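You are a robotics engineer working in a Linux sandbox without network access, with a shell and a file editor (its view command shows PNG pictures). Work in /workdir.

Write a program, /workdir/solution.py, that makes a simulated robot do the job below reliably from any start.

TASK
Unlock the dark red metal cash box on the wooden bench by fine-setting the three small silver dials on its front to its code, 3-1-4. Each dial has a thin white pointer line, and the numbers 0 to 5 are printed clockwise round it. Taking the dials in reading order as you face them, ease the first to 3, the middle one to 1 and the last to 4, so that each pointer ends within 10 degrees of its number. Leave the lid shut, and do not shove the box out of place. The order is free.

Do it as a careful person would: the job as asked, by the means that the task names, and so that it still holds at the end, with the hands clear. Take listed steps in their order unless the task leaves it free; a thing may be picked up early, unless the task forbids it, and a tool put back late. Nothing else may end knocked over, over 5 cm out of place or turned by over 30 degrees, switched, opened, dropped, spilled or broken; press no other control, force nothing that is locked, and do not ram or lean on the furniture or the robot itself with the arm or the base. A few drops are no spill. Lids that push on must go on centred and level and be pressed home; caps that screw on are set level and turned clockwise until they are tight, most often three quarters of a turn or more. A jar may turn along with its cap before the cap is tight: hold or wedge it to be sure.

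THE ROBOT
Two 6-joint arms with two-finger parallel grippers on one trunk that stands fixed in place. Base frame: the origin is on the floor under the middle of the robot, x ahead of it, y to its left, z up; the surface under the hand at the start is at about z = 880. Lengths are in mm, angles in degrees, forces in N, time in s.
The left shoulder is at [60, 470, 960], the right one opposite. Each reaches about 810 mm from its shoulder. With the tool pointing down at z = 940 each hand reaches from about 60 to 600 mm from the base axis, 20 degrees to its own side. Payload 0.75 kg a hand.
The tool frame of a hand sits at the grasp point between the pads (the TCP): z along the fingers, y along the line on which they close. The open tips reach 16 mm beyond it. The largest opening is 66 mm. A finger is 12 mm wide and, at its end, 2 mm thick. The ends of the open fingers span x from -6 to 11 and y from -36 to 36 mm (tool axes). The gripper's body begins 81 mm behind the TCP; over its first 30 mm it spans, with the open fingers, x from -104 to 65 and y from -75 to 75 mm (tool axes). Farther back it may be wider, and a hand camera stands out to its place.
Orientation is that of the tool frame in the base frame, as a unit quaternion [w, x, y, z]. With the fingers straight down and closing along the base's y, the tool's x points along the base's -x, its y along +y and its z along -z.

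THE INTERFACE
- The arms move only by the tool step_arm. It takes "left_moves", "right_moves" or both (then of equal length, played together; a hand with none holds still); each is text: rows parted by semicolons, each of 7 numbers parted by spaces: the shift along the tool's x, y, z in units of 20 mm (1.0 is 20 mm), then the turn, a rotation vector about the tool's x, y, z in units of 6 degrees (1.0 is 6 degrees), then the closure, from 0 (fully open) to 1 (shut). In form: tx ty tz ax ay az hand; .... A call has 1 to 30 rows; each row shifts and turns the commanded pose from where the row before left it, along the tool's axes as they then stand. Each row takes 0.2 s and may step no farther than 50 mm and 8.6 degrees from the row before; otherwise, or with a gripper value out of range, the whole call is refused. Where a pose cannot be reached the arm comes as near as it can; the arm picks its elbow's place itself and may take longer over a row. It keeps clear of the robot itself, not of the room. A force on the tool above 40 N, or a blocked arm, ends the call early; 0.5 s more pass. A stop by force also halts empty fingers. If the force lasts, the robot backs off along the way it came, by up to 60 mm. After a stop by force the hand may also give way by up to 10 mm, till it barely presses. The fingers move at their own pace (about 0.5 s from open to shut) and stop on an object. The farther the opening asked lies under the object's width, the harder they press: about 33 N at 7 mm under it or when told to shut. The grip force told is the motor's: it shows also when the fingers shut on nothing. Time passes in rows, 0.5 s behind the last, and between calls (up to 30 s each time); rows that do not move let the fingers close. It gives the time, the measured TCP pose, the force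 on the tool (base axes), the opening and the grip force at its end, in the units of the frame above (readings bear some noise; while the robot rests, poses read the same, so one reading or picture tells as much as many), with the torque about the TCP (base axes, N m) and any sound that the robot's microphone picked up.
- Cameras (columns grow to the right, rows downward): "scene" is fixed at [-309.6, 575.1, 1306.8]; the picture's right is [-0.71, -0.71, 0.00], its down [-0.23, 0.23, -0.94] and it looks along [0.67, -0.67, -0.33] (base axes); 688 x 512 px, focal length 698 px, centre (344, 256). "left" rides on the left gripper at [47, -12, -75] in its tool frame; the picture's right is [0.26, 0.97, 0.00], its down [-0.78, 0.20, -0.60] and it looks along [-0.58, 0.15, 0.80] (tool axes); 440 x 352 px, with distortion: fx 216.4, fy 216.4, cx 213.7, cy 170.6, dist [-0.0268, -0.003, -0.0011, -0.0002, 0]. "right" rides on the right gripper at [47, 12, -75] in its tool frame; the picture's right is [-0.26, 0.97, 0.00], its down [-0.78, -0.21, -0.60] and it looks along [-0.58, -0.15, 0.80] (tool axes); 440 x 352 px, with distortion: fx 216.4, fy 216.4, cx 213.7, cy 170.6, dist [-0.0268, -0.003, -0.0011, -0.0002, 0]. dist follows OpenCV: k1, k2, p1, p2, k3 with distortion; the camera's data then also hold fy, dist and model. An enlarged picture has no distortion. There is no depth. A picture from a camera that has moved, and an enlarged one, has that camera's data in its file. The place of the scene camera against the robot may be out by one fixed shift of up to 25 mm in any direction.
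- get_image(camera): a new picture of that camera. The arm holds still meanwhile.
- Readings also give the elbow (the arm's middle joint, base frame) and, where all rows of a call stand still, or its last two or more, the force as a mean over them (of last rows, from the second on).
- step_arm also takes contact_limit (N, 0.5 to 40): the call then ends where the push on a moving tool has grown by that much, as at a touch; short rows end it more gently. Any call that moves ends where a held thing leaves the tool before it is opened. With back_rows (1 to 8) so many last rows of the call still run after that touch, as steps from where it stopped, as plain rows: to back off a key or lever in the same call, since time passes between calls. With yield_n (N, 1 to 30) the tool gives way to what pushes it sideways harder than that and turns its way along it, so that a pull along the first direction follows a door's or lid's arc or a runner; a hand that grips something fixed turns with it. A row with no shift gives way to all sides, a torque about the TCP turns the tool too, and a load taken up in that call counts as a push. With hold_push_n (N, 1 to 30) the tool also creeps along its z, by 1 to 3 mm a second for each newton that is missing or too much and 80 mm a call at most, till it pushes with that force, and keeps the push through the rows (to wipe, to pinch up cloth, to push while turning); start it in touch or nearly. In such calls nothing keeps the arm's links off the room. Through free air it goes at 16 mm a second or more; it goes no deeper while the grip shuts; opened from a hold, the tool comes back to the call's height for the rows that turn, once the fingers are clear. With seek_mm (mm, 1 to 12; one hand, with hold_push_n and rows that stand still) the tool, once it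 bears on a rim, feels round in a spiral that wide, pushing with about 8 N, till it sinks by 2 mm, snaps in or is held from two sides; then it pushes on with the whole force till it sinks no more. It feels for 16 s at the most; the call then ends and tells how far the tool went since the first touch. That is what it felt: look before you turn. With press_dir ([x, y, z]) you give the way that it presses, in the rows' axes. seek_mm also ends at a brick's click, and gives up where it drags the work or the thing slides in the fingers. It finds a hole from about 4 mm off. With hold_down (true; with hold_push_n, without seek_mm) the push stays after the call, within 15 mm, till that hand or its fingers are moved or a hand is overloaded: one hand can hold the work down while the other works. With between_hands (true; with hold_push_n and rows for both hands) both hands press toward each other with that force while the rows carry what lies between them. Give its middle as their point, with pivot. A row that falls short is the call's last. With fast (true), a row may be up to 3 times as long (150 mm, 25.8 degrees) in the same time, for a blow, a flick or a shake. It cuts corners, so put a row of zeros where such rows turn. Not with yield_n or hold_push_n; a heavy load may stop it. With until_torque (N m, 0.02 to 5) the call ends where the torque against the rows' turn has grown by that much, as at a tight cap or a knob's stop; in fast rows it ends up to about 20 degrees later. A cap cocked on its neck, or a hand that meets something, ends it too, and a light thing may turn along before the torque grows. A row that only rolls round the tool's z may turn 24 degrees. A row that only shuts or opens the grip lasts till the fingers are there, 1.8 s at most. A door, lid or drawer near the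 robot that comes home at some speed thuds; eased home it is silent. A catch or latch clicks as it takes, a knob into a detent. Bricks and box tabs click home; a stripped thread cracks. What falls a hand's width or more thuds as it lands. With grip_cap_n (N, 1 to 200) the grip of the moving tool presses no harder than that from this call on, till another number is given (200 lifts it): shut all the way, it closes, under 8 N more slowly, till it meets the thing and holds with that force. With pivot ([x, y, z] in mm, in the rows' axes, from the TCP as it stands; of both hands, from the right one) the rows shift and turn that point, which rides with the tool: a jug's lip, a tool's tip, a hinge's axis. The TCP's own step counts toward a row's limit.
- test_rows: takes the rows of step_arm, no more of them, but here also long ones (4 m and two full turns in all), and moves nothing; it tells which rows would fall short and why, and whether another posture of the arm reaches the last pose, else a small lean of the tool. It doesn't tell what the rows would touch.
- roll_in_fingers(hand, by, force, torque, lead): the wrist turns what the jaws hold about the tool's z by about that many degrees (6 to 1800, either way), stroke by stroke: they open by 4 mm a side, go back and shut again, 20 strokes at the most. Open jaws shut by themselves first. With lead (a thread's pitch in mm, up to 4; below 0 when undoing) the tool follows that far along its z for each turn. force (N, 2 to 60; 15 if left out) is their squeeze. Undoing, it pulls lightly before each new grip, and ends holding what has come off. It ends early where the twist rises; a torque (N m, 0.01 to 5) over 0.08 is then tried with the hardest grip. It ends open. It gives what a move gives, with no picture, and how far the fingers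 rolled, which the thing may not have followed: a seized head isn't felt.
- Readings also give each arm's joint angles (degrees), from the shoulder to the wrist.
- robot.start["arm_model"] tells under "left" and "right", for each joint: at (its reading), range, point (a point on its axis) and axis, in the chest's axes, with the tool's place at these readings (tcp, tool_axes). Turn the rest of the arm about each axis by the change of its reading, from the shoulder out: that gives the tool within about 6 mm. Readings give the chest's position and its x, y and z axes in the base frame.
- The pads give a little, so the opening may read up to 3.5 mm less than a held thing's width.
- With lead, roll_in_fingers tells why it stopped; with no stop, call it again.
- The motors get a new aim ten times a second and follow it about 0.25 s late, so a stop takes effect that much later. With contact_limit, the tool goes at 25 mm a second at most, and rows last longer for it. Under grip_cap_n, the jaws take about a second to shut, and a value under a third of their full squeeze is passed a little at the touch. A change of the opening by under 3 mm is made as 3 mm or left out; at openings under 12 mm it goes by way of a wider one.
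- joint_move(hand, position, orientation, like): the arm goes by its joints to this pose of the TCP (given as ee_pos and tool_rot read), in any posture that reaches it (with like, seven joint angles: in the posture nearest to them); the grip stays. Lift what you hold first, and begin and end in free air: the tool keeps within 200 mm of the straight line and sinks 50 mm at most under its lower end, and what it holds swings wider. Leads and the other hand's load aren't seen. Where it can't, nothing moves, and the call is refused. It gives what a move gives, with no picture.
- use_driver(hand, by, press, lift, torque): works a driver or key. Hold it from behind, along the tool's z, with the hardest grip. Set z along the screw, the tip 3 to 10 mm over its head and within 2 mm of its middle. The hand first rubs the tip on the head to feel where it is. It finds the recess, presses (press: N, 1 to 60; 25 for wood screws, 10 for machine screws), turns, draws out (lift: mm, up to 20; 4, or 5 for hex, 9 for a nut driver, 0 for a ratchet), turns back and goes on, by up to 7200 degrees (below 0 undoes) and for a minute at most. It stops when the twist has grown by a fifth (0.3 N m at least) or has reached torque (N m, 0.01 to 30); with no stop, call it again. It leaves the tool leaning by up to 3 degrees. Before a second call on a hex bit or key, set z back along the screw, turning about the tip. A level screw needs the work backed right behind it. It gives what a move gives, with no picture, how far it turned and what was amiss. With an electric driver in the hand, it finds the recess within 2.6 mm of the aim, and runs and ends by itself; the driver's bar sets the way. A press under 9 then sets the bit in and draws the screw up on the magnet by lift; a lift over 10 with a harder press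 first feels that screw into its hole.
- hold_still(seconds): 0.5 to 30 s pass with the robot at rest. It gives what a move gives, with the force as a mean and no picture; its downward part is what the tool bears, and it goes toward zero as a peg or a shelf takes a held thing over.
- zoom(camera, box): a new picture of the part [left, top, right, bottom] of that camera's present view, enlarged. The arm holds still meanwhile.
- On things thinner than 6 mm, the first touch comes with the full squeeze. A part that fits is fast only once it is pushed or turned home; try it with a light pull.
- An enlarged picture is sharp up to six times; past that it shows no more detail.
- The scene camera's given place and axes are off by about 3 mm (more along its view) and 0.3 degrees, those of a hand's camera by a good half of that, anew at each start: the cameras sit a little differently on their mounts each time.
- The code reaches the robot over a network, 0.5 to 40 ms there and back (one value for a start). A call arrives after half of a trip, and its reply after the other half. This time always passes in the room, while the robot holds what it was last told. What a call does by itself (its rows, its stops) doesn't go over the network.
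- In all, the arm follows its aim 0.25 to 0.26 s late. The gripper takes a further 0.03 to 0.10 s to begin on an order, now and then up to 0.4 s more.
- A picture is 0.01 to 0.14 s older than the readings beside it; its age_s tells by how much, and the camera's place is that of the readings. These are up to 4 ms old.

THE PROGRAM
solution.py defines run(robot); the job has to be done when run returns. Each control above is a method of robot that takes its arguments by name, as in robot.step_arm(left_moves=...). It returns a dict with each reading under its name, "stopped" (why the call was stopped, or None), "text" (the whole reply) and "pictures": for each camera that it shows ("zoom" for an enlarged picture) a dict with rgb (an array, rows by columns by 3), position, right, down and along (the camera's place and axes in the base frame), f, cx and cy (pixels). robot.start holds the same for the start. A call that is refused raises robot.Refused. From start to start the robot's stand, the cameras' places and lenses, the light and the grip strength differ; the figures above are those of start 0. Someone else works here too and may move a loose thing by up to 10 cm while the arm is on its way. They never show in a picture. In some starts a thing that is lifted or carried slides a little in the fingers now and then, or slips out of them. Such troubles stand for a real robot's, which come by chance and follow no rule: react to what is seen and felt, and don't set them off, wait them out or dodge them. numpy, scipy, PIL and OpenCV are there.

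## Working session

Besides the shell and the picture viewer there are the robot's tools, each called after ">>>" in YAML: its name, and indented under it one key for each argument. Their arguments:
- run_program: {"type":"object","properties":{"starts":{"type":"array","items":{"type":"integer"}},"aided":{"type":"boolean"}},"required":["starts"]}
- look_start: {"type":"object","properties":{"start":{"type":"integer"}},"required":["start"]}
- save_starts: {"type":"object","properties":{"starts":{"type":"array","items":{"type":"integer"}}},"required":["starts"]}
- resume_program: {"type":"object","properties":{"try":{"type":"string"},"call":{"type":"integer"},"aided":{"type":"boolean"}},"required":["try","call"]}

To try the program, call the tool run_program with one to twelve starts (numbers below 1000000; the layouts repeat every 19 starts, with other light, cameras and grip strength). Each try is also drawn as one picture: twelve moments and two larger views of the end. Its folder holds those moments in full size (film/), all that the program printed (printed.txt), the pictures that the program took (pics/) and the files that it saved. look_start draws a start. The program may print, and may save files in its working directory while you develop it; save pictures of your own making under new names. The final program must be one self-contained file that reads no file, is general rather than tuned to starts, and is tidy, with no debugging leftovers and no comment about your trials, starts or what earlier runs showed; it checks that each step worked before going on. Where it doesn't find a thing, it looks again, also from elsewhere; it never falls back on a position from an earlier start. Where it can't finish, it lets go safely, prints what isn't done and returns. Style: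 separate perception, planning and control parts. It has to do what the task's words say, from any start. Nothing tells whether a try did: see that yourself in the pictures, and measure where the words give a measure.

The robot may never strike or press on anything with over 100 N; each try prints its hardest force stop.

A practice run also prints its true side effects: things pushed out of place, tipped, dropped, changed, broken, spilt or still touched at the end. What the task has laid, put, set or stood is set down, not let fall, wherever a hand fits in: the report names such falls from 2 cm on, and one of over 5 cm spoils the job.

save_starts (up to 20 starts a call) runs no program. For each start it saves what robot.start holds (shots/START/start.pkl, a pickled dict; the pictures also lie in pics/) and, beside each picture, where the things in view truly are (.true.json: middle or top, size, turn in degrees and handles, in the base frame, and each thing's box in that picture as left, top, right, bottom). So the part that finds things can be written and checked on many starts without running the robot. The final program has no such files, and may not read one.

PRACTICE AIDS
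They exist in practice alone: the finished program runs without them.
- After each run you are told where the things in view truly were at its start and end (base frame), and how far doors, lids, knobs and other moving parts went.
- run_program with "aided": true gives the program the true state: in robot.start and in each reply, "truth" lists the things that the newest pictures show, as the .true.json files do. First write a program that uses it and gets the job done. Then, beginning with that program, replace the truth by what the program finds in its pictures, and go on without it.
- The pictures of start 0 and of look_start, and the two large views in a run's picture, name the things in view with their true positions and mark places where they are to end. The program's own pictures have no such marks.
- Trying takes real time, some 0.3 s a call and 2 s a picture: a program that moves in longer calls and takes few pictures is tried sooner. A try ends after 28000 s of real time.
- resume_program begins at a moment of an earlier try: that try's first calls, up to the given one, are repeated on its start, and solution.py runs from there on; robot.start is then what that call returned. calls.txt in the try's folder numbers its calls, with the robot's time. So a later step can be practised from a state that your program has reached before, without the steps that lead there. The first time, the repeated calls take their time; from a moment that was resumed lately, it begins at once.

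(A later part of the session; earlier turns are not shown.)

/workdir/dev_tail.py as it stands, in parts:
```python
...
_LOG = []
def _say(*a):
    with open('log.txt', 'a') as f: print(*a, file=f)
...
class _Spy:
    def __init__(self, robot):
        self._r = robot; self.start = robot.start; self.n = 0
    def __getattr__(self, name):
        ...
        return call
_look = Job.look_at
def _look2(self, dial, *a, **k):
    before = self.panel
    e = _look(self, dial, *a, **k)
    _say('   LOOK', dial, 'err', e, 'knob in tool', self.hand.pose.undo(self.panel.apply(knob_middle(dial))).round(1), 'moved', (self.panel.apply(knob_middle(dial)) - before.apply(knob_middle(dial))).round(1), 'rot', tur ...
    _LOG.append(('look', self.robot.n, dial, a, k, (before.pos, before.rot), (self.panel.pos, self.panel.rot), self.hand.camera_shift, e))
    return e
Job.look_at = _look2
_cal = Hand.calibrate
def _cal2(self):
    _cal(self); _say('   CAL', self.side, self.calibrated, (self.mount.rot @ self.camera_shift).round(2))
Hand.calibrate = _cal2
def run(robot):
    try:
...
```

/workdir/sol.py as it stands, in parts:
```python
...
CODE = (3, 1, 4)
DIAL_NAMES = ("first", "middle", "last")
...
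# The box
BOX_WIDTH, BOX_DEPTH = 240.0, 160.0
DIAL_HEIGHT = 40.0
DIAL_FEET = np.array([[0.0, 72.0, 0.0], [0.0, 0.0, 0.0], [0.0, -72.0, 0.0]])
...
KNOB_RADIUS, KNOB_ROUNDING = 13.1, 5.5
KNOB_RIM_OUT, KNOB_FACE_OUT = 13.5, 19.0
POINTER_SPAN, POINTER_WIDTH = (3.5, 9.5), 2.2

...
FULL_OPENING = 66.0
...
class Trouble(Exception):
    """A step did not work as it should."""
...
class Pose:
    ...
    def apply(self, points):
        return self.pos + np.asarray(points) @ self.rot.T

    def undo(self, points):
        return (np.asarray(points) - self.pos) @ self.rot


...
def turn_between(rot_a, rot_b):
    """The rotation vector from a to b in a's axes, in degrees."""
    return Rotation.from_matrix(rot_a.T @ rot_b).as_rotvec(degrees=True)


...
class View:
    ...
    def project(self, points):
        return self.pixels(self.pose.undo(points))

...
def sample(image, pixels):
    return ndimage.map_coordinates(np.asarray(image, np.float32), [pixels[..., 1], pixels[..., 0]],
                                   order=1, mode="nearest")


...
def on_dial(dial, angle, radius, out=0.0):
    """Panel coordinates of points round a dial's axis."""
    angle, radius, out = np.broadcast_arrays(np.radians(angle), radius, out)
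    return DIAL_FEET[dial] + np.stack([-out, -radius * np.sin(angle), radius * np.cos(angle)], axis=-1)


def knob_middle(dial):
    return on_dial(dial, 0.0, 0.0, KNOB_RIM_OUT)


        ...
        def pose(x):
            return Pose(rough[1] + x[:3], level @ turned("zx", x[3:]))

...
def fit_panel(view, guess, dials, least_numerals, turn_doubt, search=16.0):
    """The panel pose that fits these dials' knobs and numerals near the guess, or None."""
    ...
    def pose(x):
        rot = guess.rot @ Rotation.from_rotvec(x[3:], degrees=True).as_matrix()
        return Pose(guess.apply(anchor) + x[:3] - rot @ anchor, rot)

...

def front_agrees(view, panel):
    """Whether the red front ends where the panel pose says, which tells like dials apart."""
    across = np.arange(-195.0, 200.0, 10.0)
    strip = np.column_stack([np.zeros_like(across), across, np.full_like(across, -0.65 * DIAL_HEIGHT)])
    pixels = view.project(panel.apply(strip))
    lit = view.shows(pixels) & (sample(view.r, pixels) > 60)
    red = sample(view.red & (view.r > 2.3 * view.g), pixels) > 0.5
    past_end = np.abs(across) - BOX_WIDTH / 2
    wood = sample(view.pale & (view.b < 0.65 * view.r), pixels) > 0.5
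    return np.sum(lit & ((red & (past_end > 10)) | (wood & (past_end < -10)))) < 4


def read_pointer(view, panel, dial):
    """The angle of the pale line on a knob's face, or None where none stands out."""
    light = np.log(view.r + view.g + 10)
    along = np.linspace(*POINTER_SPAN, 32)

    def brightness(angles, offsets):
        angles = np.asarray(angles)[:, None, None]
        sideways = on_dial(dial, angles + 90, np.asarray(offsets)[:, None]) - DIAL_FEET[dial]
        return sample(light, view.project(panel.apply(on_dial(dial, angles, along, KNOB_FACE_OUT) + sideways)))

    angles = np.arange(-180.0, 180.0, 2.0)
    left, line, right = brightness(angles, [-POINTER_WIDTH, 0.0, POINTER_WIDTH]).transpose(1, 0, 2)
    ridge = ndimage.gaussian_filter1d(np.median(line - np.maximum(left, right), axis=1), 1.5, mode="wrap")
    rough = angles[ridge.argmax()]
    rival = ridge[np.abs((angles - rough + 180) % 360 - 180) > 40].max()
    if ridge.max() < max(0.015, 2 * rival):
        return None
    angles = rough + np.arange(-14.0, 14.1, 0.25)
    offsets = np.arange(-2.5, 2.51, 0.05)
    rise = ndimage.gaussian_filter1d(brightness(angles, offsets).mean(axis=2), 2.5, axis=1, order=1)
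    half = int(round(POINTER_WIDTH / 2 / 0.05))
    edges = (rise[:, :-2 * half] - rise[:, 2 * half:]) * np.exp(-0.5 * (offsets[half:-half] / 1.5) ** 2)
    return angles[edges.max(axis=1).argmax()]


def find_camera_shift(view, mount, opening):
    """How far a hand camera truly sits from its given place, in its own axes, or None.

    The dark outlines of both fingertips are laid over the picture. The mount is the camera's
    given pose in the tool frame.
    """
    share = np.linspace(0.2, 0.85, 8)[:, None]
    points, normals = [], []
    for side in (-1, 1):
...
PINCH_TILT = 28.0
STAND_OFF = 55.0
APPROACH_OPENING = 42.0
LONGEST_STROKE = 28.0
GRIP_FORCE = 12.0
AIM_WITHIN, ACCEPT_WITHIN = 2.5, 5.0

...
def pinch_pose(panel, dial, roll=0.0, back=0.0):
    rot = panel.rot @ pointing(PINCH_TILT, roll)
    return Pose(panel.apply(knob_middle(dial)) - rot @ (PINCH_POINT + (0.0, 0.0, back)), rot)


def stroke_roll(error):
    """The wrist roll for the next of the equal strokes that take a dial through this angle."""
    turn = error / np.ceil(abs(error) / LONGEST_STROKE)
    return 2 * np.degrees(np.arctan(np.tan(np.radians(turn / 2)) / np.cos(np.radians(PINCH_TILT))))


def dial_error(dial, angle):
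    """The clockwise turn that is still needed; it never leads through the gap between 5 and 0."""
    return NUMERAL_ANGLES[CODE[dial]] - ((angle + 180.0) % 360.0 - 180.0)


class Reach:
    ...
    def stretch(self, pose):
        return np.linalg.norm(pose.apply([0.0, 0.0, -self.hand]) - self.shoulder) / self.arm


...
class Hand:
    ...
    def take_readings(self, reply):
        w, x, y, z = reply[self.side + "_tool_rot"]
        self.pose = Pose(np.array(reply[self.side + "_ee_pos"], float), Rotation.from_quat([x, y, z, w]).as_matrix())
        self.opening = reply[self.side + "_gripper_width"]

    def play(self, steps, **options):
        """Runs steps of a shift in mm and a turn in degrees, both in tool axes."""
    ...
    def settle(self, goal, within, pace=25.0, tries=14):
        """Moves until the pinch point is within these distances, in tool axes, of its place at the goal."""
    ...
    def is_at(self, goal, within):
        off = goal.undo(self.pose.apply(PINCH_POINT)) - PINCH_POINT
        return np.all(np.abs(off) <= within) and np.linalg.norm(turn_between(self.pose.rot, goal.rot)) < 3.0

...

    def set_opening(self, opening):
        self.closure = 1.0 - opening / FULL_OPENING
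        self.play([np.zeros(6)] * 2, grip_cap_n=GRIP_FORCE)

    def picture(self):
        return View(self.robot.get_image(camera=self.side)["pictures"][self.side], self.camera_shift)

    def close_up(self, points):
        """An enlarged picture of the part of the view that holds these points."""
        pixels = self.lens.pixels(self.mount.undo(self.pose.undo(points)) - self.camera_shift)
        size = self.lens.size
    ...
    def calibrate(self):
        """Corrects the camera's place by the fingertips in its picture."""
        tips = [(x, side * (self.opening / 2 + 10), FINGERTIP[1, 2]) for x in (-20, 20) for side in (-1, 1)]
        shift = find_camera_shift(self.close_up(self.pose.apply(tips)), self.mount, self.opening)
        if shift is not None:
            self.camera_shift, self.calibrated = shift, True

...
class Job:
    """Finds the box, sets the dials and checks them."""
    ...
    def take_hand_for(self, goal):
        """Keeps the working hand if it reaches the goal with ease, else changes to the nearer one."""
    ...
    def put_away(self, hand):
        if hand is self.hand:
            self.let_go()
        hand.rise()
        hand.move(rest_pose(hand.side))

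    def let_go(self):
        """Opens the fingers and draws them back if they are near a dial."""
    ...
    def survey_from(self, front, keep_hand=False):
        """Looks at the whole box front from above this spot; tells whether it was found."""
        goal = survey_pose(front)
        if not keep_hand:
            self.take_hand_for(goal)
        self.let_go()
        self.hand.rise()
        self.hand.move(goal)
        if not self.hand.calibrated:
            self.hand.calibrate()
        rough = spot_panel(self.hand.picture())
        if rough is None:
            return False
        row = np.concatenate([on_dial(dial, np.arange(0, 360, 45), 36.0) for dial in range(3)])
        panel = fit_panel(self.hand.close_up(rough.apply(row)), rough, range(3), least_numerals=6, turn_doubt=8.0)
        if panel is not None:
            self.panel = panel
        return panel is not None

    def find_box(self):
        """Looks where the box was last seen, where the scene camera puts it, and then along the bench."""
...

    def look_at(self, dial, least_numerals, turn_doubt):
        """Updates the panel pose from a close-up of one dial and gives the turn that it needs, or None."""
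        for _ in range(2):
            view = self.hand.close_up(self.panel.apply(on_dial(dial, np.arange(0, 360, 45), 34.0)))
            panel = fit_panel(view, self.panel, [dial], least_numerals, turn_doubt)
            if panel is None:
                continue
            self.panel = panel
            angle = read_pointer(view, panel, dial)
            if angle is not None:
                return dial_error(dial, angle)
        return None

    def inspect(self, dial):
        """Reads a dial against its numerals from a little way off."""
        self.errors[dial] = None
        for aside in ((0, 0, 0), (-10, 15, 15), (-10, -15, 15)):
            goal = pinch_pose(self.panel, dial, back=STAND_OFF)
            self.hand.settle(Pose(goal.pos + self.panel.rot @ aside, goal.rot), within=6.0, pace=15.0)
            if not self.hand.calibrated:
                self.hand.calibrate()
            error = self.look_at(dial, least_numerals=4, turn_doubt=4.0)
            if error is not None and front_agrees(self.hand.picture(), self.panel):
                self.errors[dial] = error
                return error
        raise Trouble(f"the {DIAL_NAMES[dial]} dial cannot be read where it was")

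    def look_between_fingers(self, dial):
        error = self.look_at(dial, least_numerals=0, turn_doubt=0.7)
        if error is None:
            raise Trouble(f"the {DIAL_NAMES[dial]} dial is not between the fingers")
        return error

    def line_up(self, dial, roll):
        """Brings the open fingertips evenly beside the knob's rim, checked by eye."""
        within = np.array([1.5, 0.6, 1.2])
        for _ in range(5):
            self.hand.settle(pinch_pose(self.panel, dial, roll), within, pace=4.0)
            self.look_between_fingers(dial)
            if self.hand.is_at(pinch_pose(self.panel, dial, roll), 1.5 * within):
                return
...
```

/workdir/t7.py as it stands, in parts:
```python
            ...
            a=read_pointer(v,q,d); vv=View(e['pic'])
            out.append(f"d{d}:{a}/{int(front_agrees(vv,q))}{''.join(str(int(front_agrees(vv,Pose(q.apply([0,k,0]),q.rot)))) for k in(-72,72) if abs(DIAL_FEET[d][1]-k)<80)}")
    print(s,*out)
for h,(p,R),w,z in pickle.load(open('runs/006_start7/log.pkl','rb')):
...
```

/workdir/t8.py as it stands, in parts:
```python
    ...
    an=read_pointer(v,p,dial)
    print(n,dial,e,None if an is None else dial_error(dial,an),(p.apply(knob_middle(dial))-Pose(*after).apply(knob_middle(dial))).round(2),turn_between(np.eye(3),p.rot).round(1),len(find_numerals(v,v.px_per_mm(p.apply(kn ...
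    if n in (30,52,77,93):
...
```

View /workdir/pics/a.png

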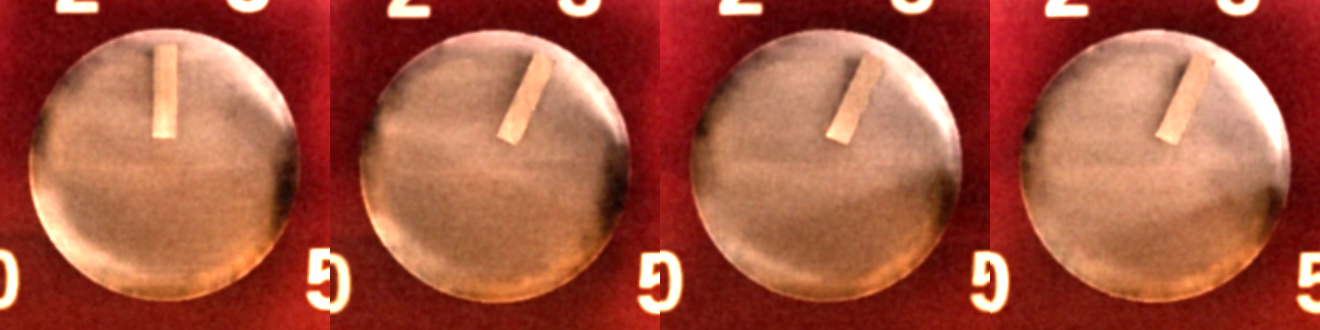

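```bash
cd /workdir; python3 - <<'E'
s=open('sol.py').read()
a=s.index('def front_agrees'); b=s.index('def find_camera_shift')
s=s[:a]+'''def read_pointer(view, panel, dial):
    """The angle of the line on a knob's face, from its two sharp edges, or None where none stands out."""
    step = 0.1
    angles = np.arange(-180.0, 180.0, 1.0)
    offsets = np.arange(-2.6, 2.61, step)
    along = on_dial(dial, angles[:, None, None], np.linspace(*POINTER_SPAN, 24), KNOB_FACE_OUT)
    sideways = on_dial(dial, angles[:, None, None] + 90, offsets[:, None]) - DIAL_FEET[dial]
    pixels = view.project(panel.apply(along + sideways))
    across = np.stack([sample(np.log(colour + 15), pixels).mean(axis=2) for colour in (view.r, view.g, view.b)])
    sharp, soft = (ndimage.gaussian_filter1d(across, width / step, axis=2, order=1) for width in (0.15, 0.6))
    edge = np.sqrt(np.linalg.norm(sharp - soft, axis=0))
    half = int(round(POINTER_WIDTH / 2 / step))
    pairs = (edge[:, :-2 * half] + edge[:, 2 * half:]) * np.exp(-0.5 * (offsets[half:-half] / 2.5) ** 2)
    score = ndimage.gaussian_filter1d(pairs.max(axis=1) ** 2, 1.5, mode="wrap")
    best = angles[score.argmax()]
    rival = score[np.abs((angles - best + 180) % 360 - 180) > 35].max()
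    DBG.append(score.max() / rival)
    return best if score.max() > 1.6 * rival else None


'''+s[b:]
s=s.replace("POINTER_SPAN, POINTER_WIDTH = (3.5, 9.5), 2.2","POINTER_SPAN, POINTER_WIDTH = (3.2, 10.0), 2.2\nDBG = []")
s=s.replace("BOX_WIDTH, BOX_DEPTH = 240.0, 160.0","BOX_DEPTH = 160.0")

a=s.index('    def set_opening'); b=s.index('    def picture')
s=s[:a]+'''    def set_opening(self, opening):
        """Moves the fingers and waits till they are there or hold something."""
        self.closure = 1.0 - opening / FULL_OPENING
        for _ in range(3):
            self.play([np.zeros(6)] * 2, grip_cap_n=GRIP_FORCE)
            if abs(self.opening - opening) < 3 or (opening == 0 and self.grip_force > GRIP_FORCE / 2):
                return
        raise Trouble(f"the {self.side} fingers stay at {self.opening:.0f} mm")

'''+s[b:]
s=s.replace('''        self.opening = reply[self.side + "_gripper_width"]
''','''        self.opening = reply[self.side + "_gripper_width"]
        self.grip_force = reply[self.side + "_grip_force"]
''')
a=s.index('    def look_at'); 
s=s[:a]+'''    def look_at(self, dial, least_numerals, turn_doubt):
        """Updates the panel pose from a close-up of one dial; gives that picture, or None without a fit."""
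        for _ in range(2):
            view = self.hand.close_up(self.panel.apply(on_dial(dial, np.arange(0, 360, 45), 34.0)))
            panel = fit_panel(view, self.panel, [dial], least_numerals, turn_doubt)
            if panel is not None:
                self.panel = panel
                return view
        return None

    def needed_turn(self, view, dial):
        angle = None if view is None else read_pointer(view, self.panel, dial)
        return None if angle is None else dial_error(dial, angle)

    def inspect(self, dial):
        """Reads a dial against its numerals from a little way off, changing the viewpoint if need be."""
        self.errors[dial] = None
        for aside in VIEWPOINTS:
            goal = pinch_pose(self.panel, dial, back=STAND_OFF)
            self.hand.settle(Pose(goal.pos + self.panel.rot @ aside, goal.rot), within=6.0, pace=15.0)
            self.hand.calibrate()
            view = self.look_at(dial, least_numerals=4, turn_doubt=4.0)
            self.errors[dial] = self.needed_turn(view, dial)
            if self.errors[dial] is not None:
                return self.errors[dial]
        raise Trouble(f"the {DIAL_NAMES[dial]} dial cannot be read where it was")

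    def look_between_fingers(self, dial):
        view = self.look_at(dial, least_numerals=0, turn_doubt=0.7)
        if view is None:
            raise Trouble(f"the {DIAL_NAMES[dial]} dial is not between the fingers")
        return view

    def line_up(self, dial, roll):
        """Brings the open fingertips evenly beside the knob's rim, checked by eye."""
        for _ in range(5):
            self.hand.settle(pinch_pose(self.panel, dial, roll), PINCH_WITHIN, pace=4.0)
            self.look_between_fingers(dial)
            if self.hand.is_at(pinch_pose(self.panel, dial, roll), 1.5 * PINCH_WITHIN):
                return
        raise Trouble(f"the fingers do not line up with the {DIAL_NAMES[dial]} dial")

    def stroke(self, roll):
        hand = self.hand
        hand.set_opening(0.0)
        if abs(hand.opening - 2 * KNOB_RADIUS) > 5:
            raise Trouble(f"the fingers closed to {hand.opening:.0f} mm, not on a knob")
        hand.roll(roll, pace=4.0)
        hand.set_opening(APPROACH_OPENING)

    def turn(self, dial, error):
        """Goes in to a dial, turns it stroke by stroke with a look after each, and backs off."""
        self.errors[dial] = None
        self.hand.set_opening(APPROACH_OPENING)
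        self.hand.settle(pinch_pose(self.panel, dial, -stroke_for(error)[1] / 2, back=20.0), within=3.0, pace=10.0)
        self.look_between_fingers(dial)
        for _ in range(int(abs(error) / LONGEST_STROKE) + 3):
            turn, roll = stroke_for(error)
            self.line_up(dial, -roll / 2)
            self.stroke(roll)
            expected = error - turn
            seen = self.needed_turn(self.look_between_fingers(dial), dial)
            error = expected if seen is None else seen
            if abs(error) <= AIM_WITHIN or abs(error - expected) > LONGEST_STROKE:
                break
        self.let_go()

    def set_dial(self, dial):
        if self.take_hand_for(pinch_pose(self.panel, dial)) and not self.survey_from(self.panel.pos, keep_hand=True):
            raise Trouble("the other hand does not see the dials")
        error = self.inspect(dial)
        for _ in range(3):
            if abs(error) <= ACCEPT_WITHIN:
                return
            self.turn(dial, error)
            error = self.inspect(dial)

    def check_all(self):
        """Reads the dials once more with the whole row in view, where none can be taken for another."""
        self.find_box()
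        for dial in range(3):
            error = self.needed_turn(self.look_at(dial, least_numerals=2, turn_doubt=0.7), dial)
            if error is not None and abs(error) > ALLOWED_ERROR:
                self.errors[dial] = error

    def undone(self):
        return [dial for dial, error in enumerate(self.errors) if error is None or abs(error) > ACCEPT_WITHIN]

    def work(self):
        for _ in range(6):
            try:
                self.find_box()
                for dial in sorted(self.undone(), key=lambda d: self.hand.reach.stretch(pinch_pose(self.panel, d))):
                    self.set_dial(dial)
                self.check_all()
                if not self.undone():
                    return
            except (Trouble, self.robot.Refused) as trouble:
                print(f"Looking afresh: {trouble}.")

    def finish(self):
        try:
            if self.hand:
                self.put_away(self.hand)
        except (Trouble, self.robot.Refused) as trouble:
            print(f"NOT DONE: the hand is not back at rest: {trouble}.")
        for dial, error in enumerate(self.errors):
            state = "not checked" if error is None else f"{abs(error):.0f} degrees from {CODE[dial]}"
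            print(f"{'NOT DONE: ' if dial in self.undone() else ''}{DIAL_NAMES[dial]} dial {state}")


def run(robot):
    job = Job(robot)
    try:
        job.work()
    finally:
        job.finish()
'''
a=s.index('def stroke_roll'); b=s.index('def dial_error')
s=s[:a]+'''def stroke_for(error):
    """The dial's turn and the wrist's roll for the next of the equal strokes that cover this angle."""
    turn = error / np.ceil(abs(error) / LONGEST_STROKE)
    return turn, 2 * np.degrees(np.arctan(np.tan(np.radians(turn / 2)) / np.cos(np.radians(PINCH_TILT))))


'''+s[b:]
s=s.replace("AIM_WITHIN, ACCEPT_WITHIN = 2.5, 5.0","AIM_WITHIN, ACCEPT_WITHIN, ALLOWED_ERROR = 2.5, 5.0, 10.0\nPINCH_WITHIN = np.array([1.5, 0.6, 1.2])\nVIEWPOINTS = np.array([[0.0, 0.0, 0.0], [-20.0, 20.0, 20.0], [-20.0, -20.0, 20.0]])")
s=s.replace('''        if not self.hand.calibrated:
            self.hand.calibrate()
''','''        self.hand.calibrate()
''')
s=s.replace('''        """Corrects the camera's place by the fingertips in its picture."""
''','''        """Corrects the camera's place by the fingertips in its picture, unless that is done."""
        if self.calibrated:
            return
''')
open('sol.py','w').write(s)

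s=open('dev_tail.py').read()
a=s.index('_look = Job.look_at'); b=s.index('_cal = Hand')
s=s[:a]+'''_look = Job.look_at
def _look2(self, dial, *a, **k):
    before = self.panel
    v = _look(self, dial, *a, **k)
    _say('   LOOK', dial, v is not None, 'knob in tool', self.hand.pose.undo(self.panel.apply(knob_middle(dial))).round(1), 'moved', (self.panel.apply(knob_middle(dial)) - before.apply(knob_middle(dial))).round(1), 'rot', turn_between(np.eye(3), self.panel.rot).round(1))
    _LOG.append(('look', self.robot.n, dial, a, k, (before.pos, before.rot), (self.panel.pos, self.panel.rot), self.hand.camera_shift, None))
    return v
Job.look_at = _look2
_need = Job.needed_turn
def _need2(self, view, dial):
    e = _need(self, view, dial); _say('   READ', dial, e, round(globals().get('DBG', [0])[-1], 1) if view else None); return e
Job.needed_turn = _need2
'''+s[b:]
s=s.replace("self.start = robot.start;","self.start = robot.start; self.Refused = robot.Refused;")
s=s.replace("    _cal(self); _say(","    if self.calibrated: return\n    _cal(self); _say(")
open('dev_tail.py','w').write(s)
s=open('t8.py').read(); s=s[:s.index('    if n in')].replace("round(time.time()-t,2))","round(time.time()-t,2),round(DBG[-1],1))"); open('t8.py','w').write(s)
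s=open('t7.py').read(); a=s.index('            out.append(f"d{d}'); b=s.index('    print(s,*out)'); s=s[:a]+'            out.append(f"d{d}:{a}/{DBG[-1]:.1f}")\n'+s[b:]; open('t7.py','w').write(s)
E
python3 t8.py; python3 t7.py | sed -n 2,7p; cat sol.py dev_tail.py > solution.py
```

```text
10 0 49.75 50.0 [-0.08 -0.    0.03] [ 2.8 -0.1 -4.9] 6 0.3 22.2
14 0 49.5 49.0 [-0.13  0.01 -0.  ] [ 2.8  0.  -5. ] 6 0.25 19.7
25 0 49.75 50.0 [-0.19  0.06 -0.01] [ 2.8  0.  -5. ] 5 0.25 17.7
30 0 None 25.0 [-0.6   0.   -0.15] [ 3.  -0.1 -5. ] 5 0.25 10.0
38 0 24.25 25.0 [-0.04  0.    0.01] [ 2.7 -0.2 -4.9] 6 0.25 19.5
43 0 24.25 25.0 [-0.08  0.    0.  ] [ 3.   0.  -4.9] 6 0.25 12.9
45 0 24.5 25.0 [-0.16  0.04  0.01] [ 2.9  0.1 -5. ] 5 0.25 13.4
47 0 25.0 25.0 [-0.29  0.02 -0.03] [ 2.9  0.1 -5. ] 5 0.24 17.3
52 0 None 0.0 [-0.45  0.52 -0.02] [ 3.   0.  -5.2] 5 0.25 9.6
60 0 0.25 0.0 [-0.06  0.    0.01] [ 2.7 -0.2 -5. ] 6 0.26 24.0
63 1 -99.75 -100.0 [-0.02 -0.01  0.03] [ 2.6 -0.2 -5. ] 6 0.25 20.8
67 1 -100.0 -100.0 [-0.02 -0.    0.  ] [ 2.7 -0.4 -5. ] 6 0.28 20.3
77 1 None -100.0 [ 0.13  1.31 -0.19] [ 2.9 -0.5 -5.1] 5 0.25 7.3
86 1 -100.0 -100.0 [-0.06  0.    0.02] [ 2.7 -0.5 -4.9] 6 0.26 22.9
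90 1 -99.75 -100.0 [-0.09 -0.01  0.01] [ 2.8 -0.5 -4.9] 6 0.25 12.2
93 1 None -100.0 [-0.2   0.7  -0.13] [ 2.9 -0.5 -5. ] 5 0.25 7.7
0 None d0:-25.0/26.0 d1:25.0/20.9 S[  6. -16.   2.][-1.  0. -0.]True d2:25.0/15.8
3 S[-1.  9. -1.][-1. -0.  3.]True d0:-25.0/15.6 d1:25.0/15.5 S[  9. -24.   3.][-3.  0.  3.]True d2:25.0/11.8
7 S[  1. -17.  10.][-1.  0.  1.]True d0:-25.0/25.6 d1:25.0/17.8 S[2. 2. 6.][-2. -0.  8.]True d2:24.0/13.4
8 S[ 6. -1. 14.][ 0. -0. -1.]True d0:-25.0/14.9 d1:25.0/18.7 S[ 2. -1.  2.][-1. -0.  3.]True d2:25.0/21.1
15 S[ -3.  21. -11.][ 1.  0. -0.]True d0:-25.0/17.4 d1:25.0/17.9 None d2:25.0/10.6
16 S[11. -1. 20.][ 3. -0. -6.]True d0:-24.0/16.7 d1:25.0/16.3 S[ 16. -20.   7.][-2.  0.  0.]True d2:25.0/10.9
```

```bash
cd /workdir; sed -i 's/score.max() > 1.6 \* rival/score.max() > 2.5 * rival/' sol.py; cat sol.py dev_tail.py > solution.py
```

```text
(no output)
```

>>> run_program:
  starts: [0,16,8]
  aided: true

```text
start 0: the program ran to its end; ended at 128 s after 123 calls; force stops 0; side effects: none; picture: runs/008_start0/film.png
truly, at the start (base frame, mm): craft fair cash box left wheel middle [319.0, 122.0, 920.0], turned to 100.0 degrees (shut 0.0, open 250.0); craft fair cash box middle wheel middle [319.0, 50.0, 920.0], turned to 150.0 degrees (shut 0.0, open 250.0); craft fair cash box right wheel middle [319.0, -22.0, 920.0], turned to 150.0 degrees (shut 0.0, open 250.0); cash box lid middle [409.0, 50.0, 972.0], turned to -0.0 degrees (shut 0.0, open 100.0); craft fair cash box middle [410.0, 50.0, 922.0], turned -90.0 degrees; paper rosette middle [545.0, 290.0, 881.0], turned -90.0 degrees; paper rosette middle [545.0, 205.0, 881.0], turned -90.0 degrees; pin back middle [530.0, 405.0, 886.0], turned -90.0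 degrees; bookplate middle [540.0, -95.0, 880.0], turned -93.0 degrees; paper rosette middle [545.0, 120.0, 881.0], turned -90.0 degrees; pin back middle [560.0, 460.0, 886.0], turned -90.0 degrees; badge parts tray middle [545.0, 490.0, 887.0], turned -90.0 degrees; badge front middle [530.0, 521.0, 886.0], turned -90.0 degrees; stuffed envelope middle [530.0, -260.0, 881.0], turned -88.0 degrees; eyelet press ram middle [725.0, 210.0, 967.0], slid to -0.5 (shut 0.0, open 35.0); eyelet press lever middle [716.0, 210.0, 1200.0], turned to -0.0 degrees (shut 0.0, open 58.0)
truly, at the end (base frame, mm): craft fair cash box left wheel middle [318.0, 122.0, 920.0], turned to 150.0 degrees (shut 0.0, open 250.0); craft fair cash box middle wheel middle [318.0, 50.0, 920.0], turned to 49.9 degrees (shut 0.0, open 250.0); craft fair cash box right wheel middle [318.0, -22.0, 920.0], turned to 200.1 degrees (shut 0.0, open 250.0); cash box lid middle [409.0, 50.0, 972.0], turned to -0.0 degrees (shut 0.0, open 100.0); stuffed envelope middle [530.0, -260.0, 881.0], turned -88.0 degrees; stuffed envelope middle [530.0, -425.0, 881.0], turned -93.0 degrees; paper rosette middle [545.0, 290.0, 881.0], turned -90.0 degrees; craft fair cash box middle [410.0, 50.0, 922.0], turned -90.0 degrees; paper rosette middle [545.0, 205.0, 881.0], turned -90.0 degrees; badge parts tray middle [545.0, 490.0, 887.0], turned -90.0 degrees; badge front middle [530.0, 521.0, 886.0], turned -90.0 degrees; card offcut middle [493.0, -571.0, 880.0], turned -91.0 degrees; wax seal stamp middle [635.0, -310.0, 925.0], turned -90.0 degrees; card offcut middle [520.0, -569.0, 880.0], turned -94.0 degrees; paper rosette middle [545.0, 120.0, 881.0], turned -90.0 degrees; bookplate middle [540.0, -95.0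, 880.0], turned -93.0 degrees
truly, parts that move: craft fair cash box left wheel turns from 0 (shut) to 250 (open) degrees: 100 at the start, 100 to 150.3 on the way, 150 at the end; craft fair cash box middle wheel turns from 0 (shut) to 250 (open) degrees: 150 at the start, 49.7 to 150 on the way, 49.9 at the end; craft fair cash box right wheel turns from 0 (shut) to 250 (open) degrees: 150 at the start, 149.8 to 201.2 on the way, 200.1 at the end; cash box lid turns from 0 (shut) to 100 (open) degrees: -0 at the start, -0 to -0 on the way, -0 at the end; eyelet press ram slides from 0 (shut) to 35 (open) mm: -0.5 at the start, -0.5 to -0.5 on the way, -0.5 at the end; eyelet press lever turns from 0 (shut) to 58 (open) degrees: -0 at the start, -0 to -0 on the way, -0 at the end; badge press die slide slides from 0 (shut) to 84 (open) mm: 84 at the start, 84 to 84 on the way, 84 at the end; seal press ram slides from 0 (shut) to 35 (open) mm: -0.5 at the start, -0.5 to -0.5 on the way, -0.5 at the end
first dial 0 degrees from 3
middle dial 0 degrees from 1
last dial 0 degrees from 4

start 16: the program ran to its end; ended at 138 s after 139 calls; force stops 0; side effects: none; picture: runs/008_start16/film.png
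truly, at the start (base frame, mm): craft fair cash box left wheel middle [369.0, 72.0, 920.0], turned to 100.0 degrees (shut 0.0, open 250.0); craft fair cash box middle wheel middle [369.0, 0.0, 920.0], turned to 150.0 degrees (shut 0.0, open 250.0); craft fair cash box right wheel middle [369.0, -72.0, 920.0], turned to 150.0 degrees (shut 0.0, open 250.0); cash box lid middle [459.0, 0.0, 972.0], turned to -0.0 degrees (shut 0.0, open 100.0); craft fair cash box middle [460.0, 0.0, 922.0], turned -90.0 degrees; bookplate middle [590.0, -145.0, 880.0], turned -93.0 degrees; paper rosette middle [595.0, 155.0, 881.0], turned -90.0 degrees; paper rosette middle [595.0, 240.0, 881.0], turned -90.0 degrees; stuffed envelope middle [580.0, -310.0, 881.0], turned -88.0 degrees; pin back middle [580.0, 355.0, 886.0], turned -90.0 degrees; sealing wax bead middle [673.0, -244.0, 888.0], turned -90.0 degrees; sealing wax bead middle [673.0, -270.0, 888.0], turned -90.0 degrees; sealing wax bead middle [697.0, -244.0, 888.0], turned -90.0 degrees; sealing wax bead middle [673.0, -296.0, 888.0], turned -90.0 degrees; wax bead dish middle [685.0, -270.0, 885.0], turned -90.0 degrees; sealing wax bead middle [697.0, -270.0, 888.0], turned -90.0 degrees
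truly, at the end (base frame, mm): craft fair cash box left wheel middle [368.0, 71.0, 920.0], turned to 149.8 degrees (shut 0.0, open 250.0); craft fair cash box middle wheel middle [368.0, -1.0, 920.0], turned to 50.0 degrees (shut 0.0, open 250.0); craft fair cash box right wheel middle [368.0, -73.0, 920.0], turned to 200.0 degrees (shut 0.0, open 250.0); coin roll middle [460.0, -85.0, 895.0], turned -90.0 degrees; stuffed envelope middle [580.0, -310.0, 881.0], turned -88.0 degrees; coin roll middle [460.0, -55.0, 895.0], turned -90.0 degrees; pin back middle [580.0, 355.0, 886.0], turned -90.0 degrees; cash box lid middle [459.0, 0.0, 972.0], turned to -0.0 degrees (shut 0.0, open 100.0); stuffed envelope middle [580.0, -475.0, 881.0], turned -93.0 degrees; paper rosette middle [595.0, 240.0, 881.0], turned -90.0 degrees; badge front middle [580.0, 471.0, 886.0], turned -90.0 degrees; badge parts tray middle [595.0, 440.0, 887.0], turned -90.0 degrees; craft fair cash box middle [460.0, 0.0, 922.0], turned -90.0 degrees; pin back middle [610.0, 410.0, 886.0], turned -90.0 degrees; bookplate middle [590.0, -145.0, 880.0], turned -93.0 degrees; paper rosette middle [595.0, 155.0, 881.0], turned -90.0 degrees
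truly, parts that move: craft fair cash box left wheel turns from 0 (shut) to 250 (open) degrees: 100 at the start, 100 to 149.8 on the way, 149.8 at the end; craft fair cash box middle wheel turns from 0 (shut) to 250 (open) degrees: 150 at the start, 48.8 to 150.1 on the way, 50 at the end; craft fair cash box right wheel turns from 0 (shut) to 250 (open) degrees: 150 at the start, 150 to 200.1 on the way, 200 at the end; cash box lid turns from 0 (shut) to 100 (open) degrees: -0 at the start, -0 to -0 on the way, -0 at the end; seal press ram slides from 0 (shut) to 35 (open) mm: -0.5 at the start, -0.5 to -0.5 on the way, -0.5 at the end; eyelet press ram slides from 0 (shut) to 35 (open) mm: -0.5 at the start, -0.5 to -0.5 on the way, -0.5 at the end
first dial 0 degrees from 3
middle dial 0 degrees from 1
last dial 0 degrees from 4

start 8: the program ran to its end; ended at 134 s after 130 calls; force stops 0; side effects: none; picture: runs/008_start8/film.png
truly, at the start (base frame, mm): craft fair cash box left wheel middle [369.0, 122.0, 920.0], turned to 100.0 degrees (shut 0.0, open 250.0); craft fair cash box middle wheel middle [369.0, 50.0, 920.0], turned to 150.0 degrees (shut 0.0, open 250.0); craft fair cash box right wheel middle [369.0, -22.0, 920.0], turned to 150.0 degrees (shut 0.0, open 250.0); cash box lid middle [459.0, 50.0, 972.0], turned to -0.0 degrees (shut 0.0, open 100.0); craft fair cash box middle [460.0, 50.0, 922.0], turned -90.0 degrees; bookplate middle [590.0, -95.0, 880.0], turned -93.0 degrees; stuffed envelope middle [580.0, -260.0, 881.0], turned -88.0 degrees; sealing wax bead middle [673.0, -194.0, 888.0], turned -90.0 degrees; paper rosette middle [595.0, 205.0, 881.0], turned -90.0 degrees; sealing wax bead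 middle [673.0, -220.0, 888.0], turned -90.0 degrees; sealing wax bead middle [697.0, -194.0, 888.0], turned -90.0 degrees; wax bead dish middle [685.0, -220.0, 885.0], turned -90.0 degrees; sealing wax bead middle [673.0, -246.0, 888.0], turned -90.0 degrees; paper rosette middle [595.0, 290.0, 881.0], turned -90.0 degrees; sealing wax bead middle [697.0, -220.0, 888.0], turned -90.0 degrees; sealing wax bead middle [697.0, -246.0, 888.0], turned -90.0 degrees
truly, at the end (base frame, mm): craft fair cash box left wheel middle [368.0, 122.0, 920.0], turned to 150.0 degrees (shut 0.0, open 250.0); craft fair cash box middle wheel middle [368.0, 50.0, 920.0], turned to 50.1 degrees (shut 0.0, open 250.0); craft fair cash box right wheel middle [368.0, -22.0, 920.0], turned to 200.1 degrees (shut 0.0, open 250.0); cash box lid middle [459.0, 50.0, 972.0], turned to -0.0 degrees (shut 0.0, open 100.0); craft fair cash box middle [460.0, 50.0, 922.0], turned -90.0 degrees; pin back middle [580.0, 405.0, 886.0], turned -90.0 degrees; stuffed envelope middle [580.0, -260.0, 881.0], turned -88.0 degrees; stuffed envelope middle [580.0, -425.0, 881.0], turned -93.0 degrees; badge front middle [580.0, 521.0, 886.0], turned -90.0 degrees; badge parts tray middle [595.0, 490.0, 887.0], turned -90.0 degrees; card offcut middle [543.0, -571.0, 880.0], turned -91.0 degrees
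truly, parts that move: craft fair cash box left wheel turns from 0 (shut) to 250 (open) degrees: 100 at the start, 99.3 to 150 on the way, 150 at the end; craft fair cash box middle wheel turns from 0 (shut) to 250 (open) degrees: 150 at the start, 50.1 to 150 on the way, 50.1 at the end; craft fair cash box right wheel turns from 0 (shut) to 250 (open) degrees: 150 at the start, 150 to 200.4 on the way, 200.1 at the end; cash box lid turns from 0 (shut) to 100 (open) degrees: -0 at the start, -0 to -0 on the way, -0 at the end; eyelet press ram slides from 0 (shut) to 35 (open) mm: -0.5 at the start, -0.5 to -0.5 on the way, -0.5 at the end; seal press ram slides from 0 (shut) to 35 (open) mm: -0.5 at the start, -0.5 to -0.5 on the way, -0.5 at the end
first dial 0 degrees from 3
middle dial 0 degrees from 1
last dial 0 degrees from 4
```

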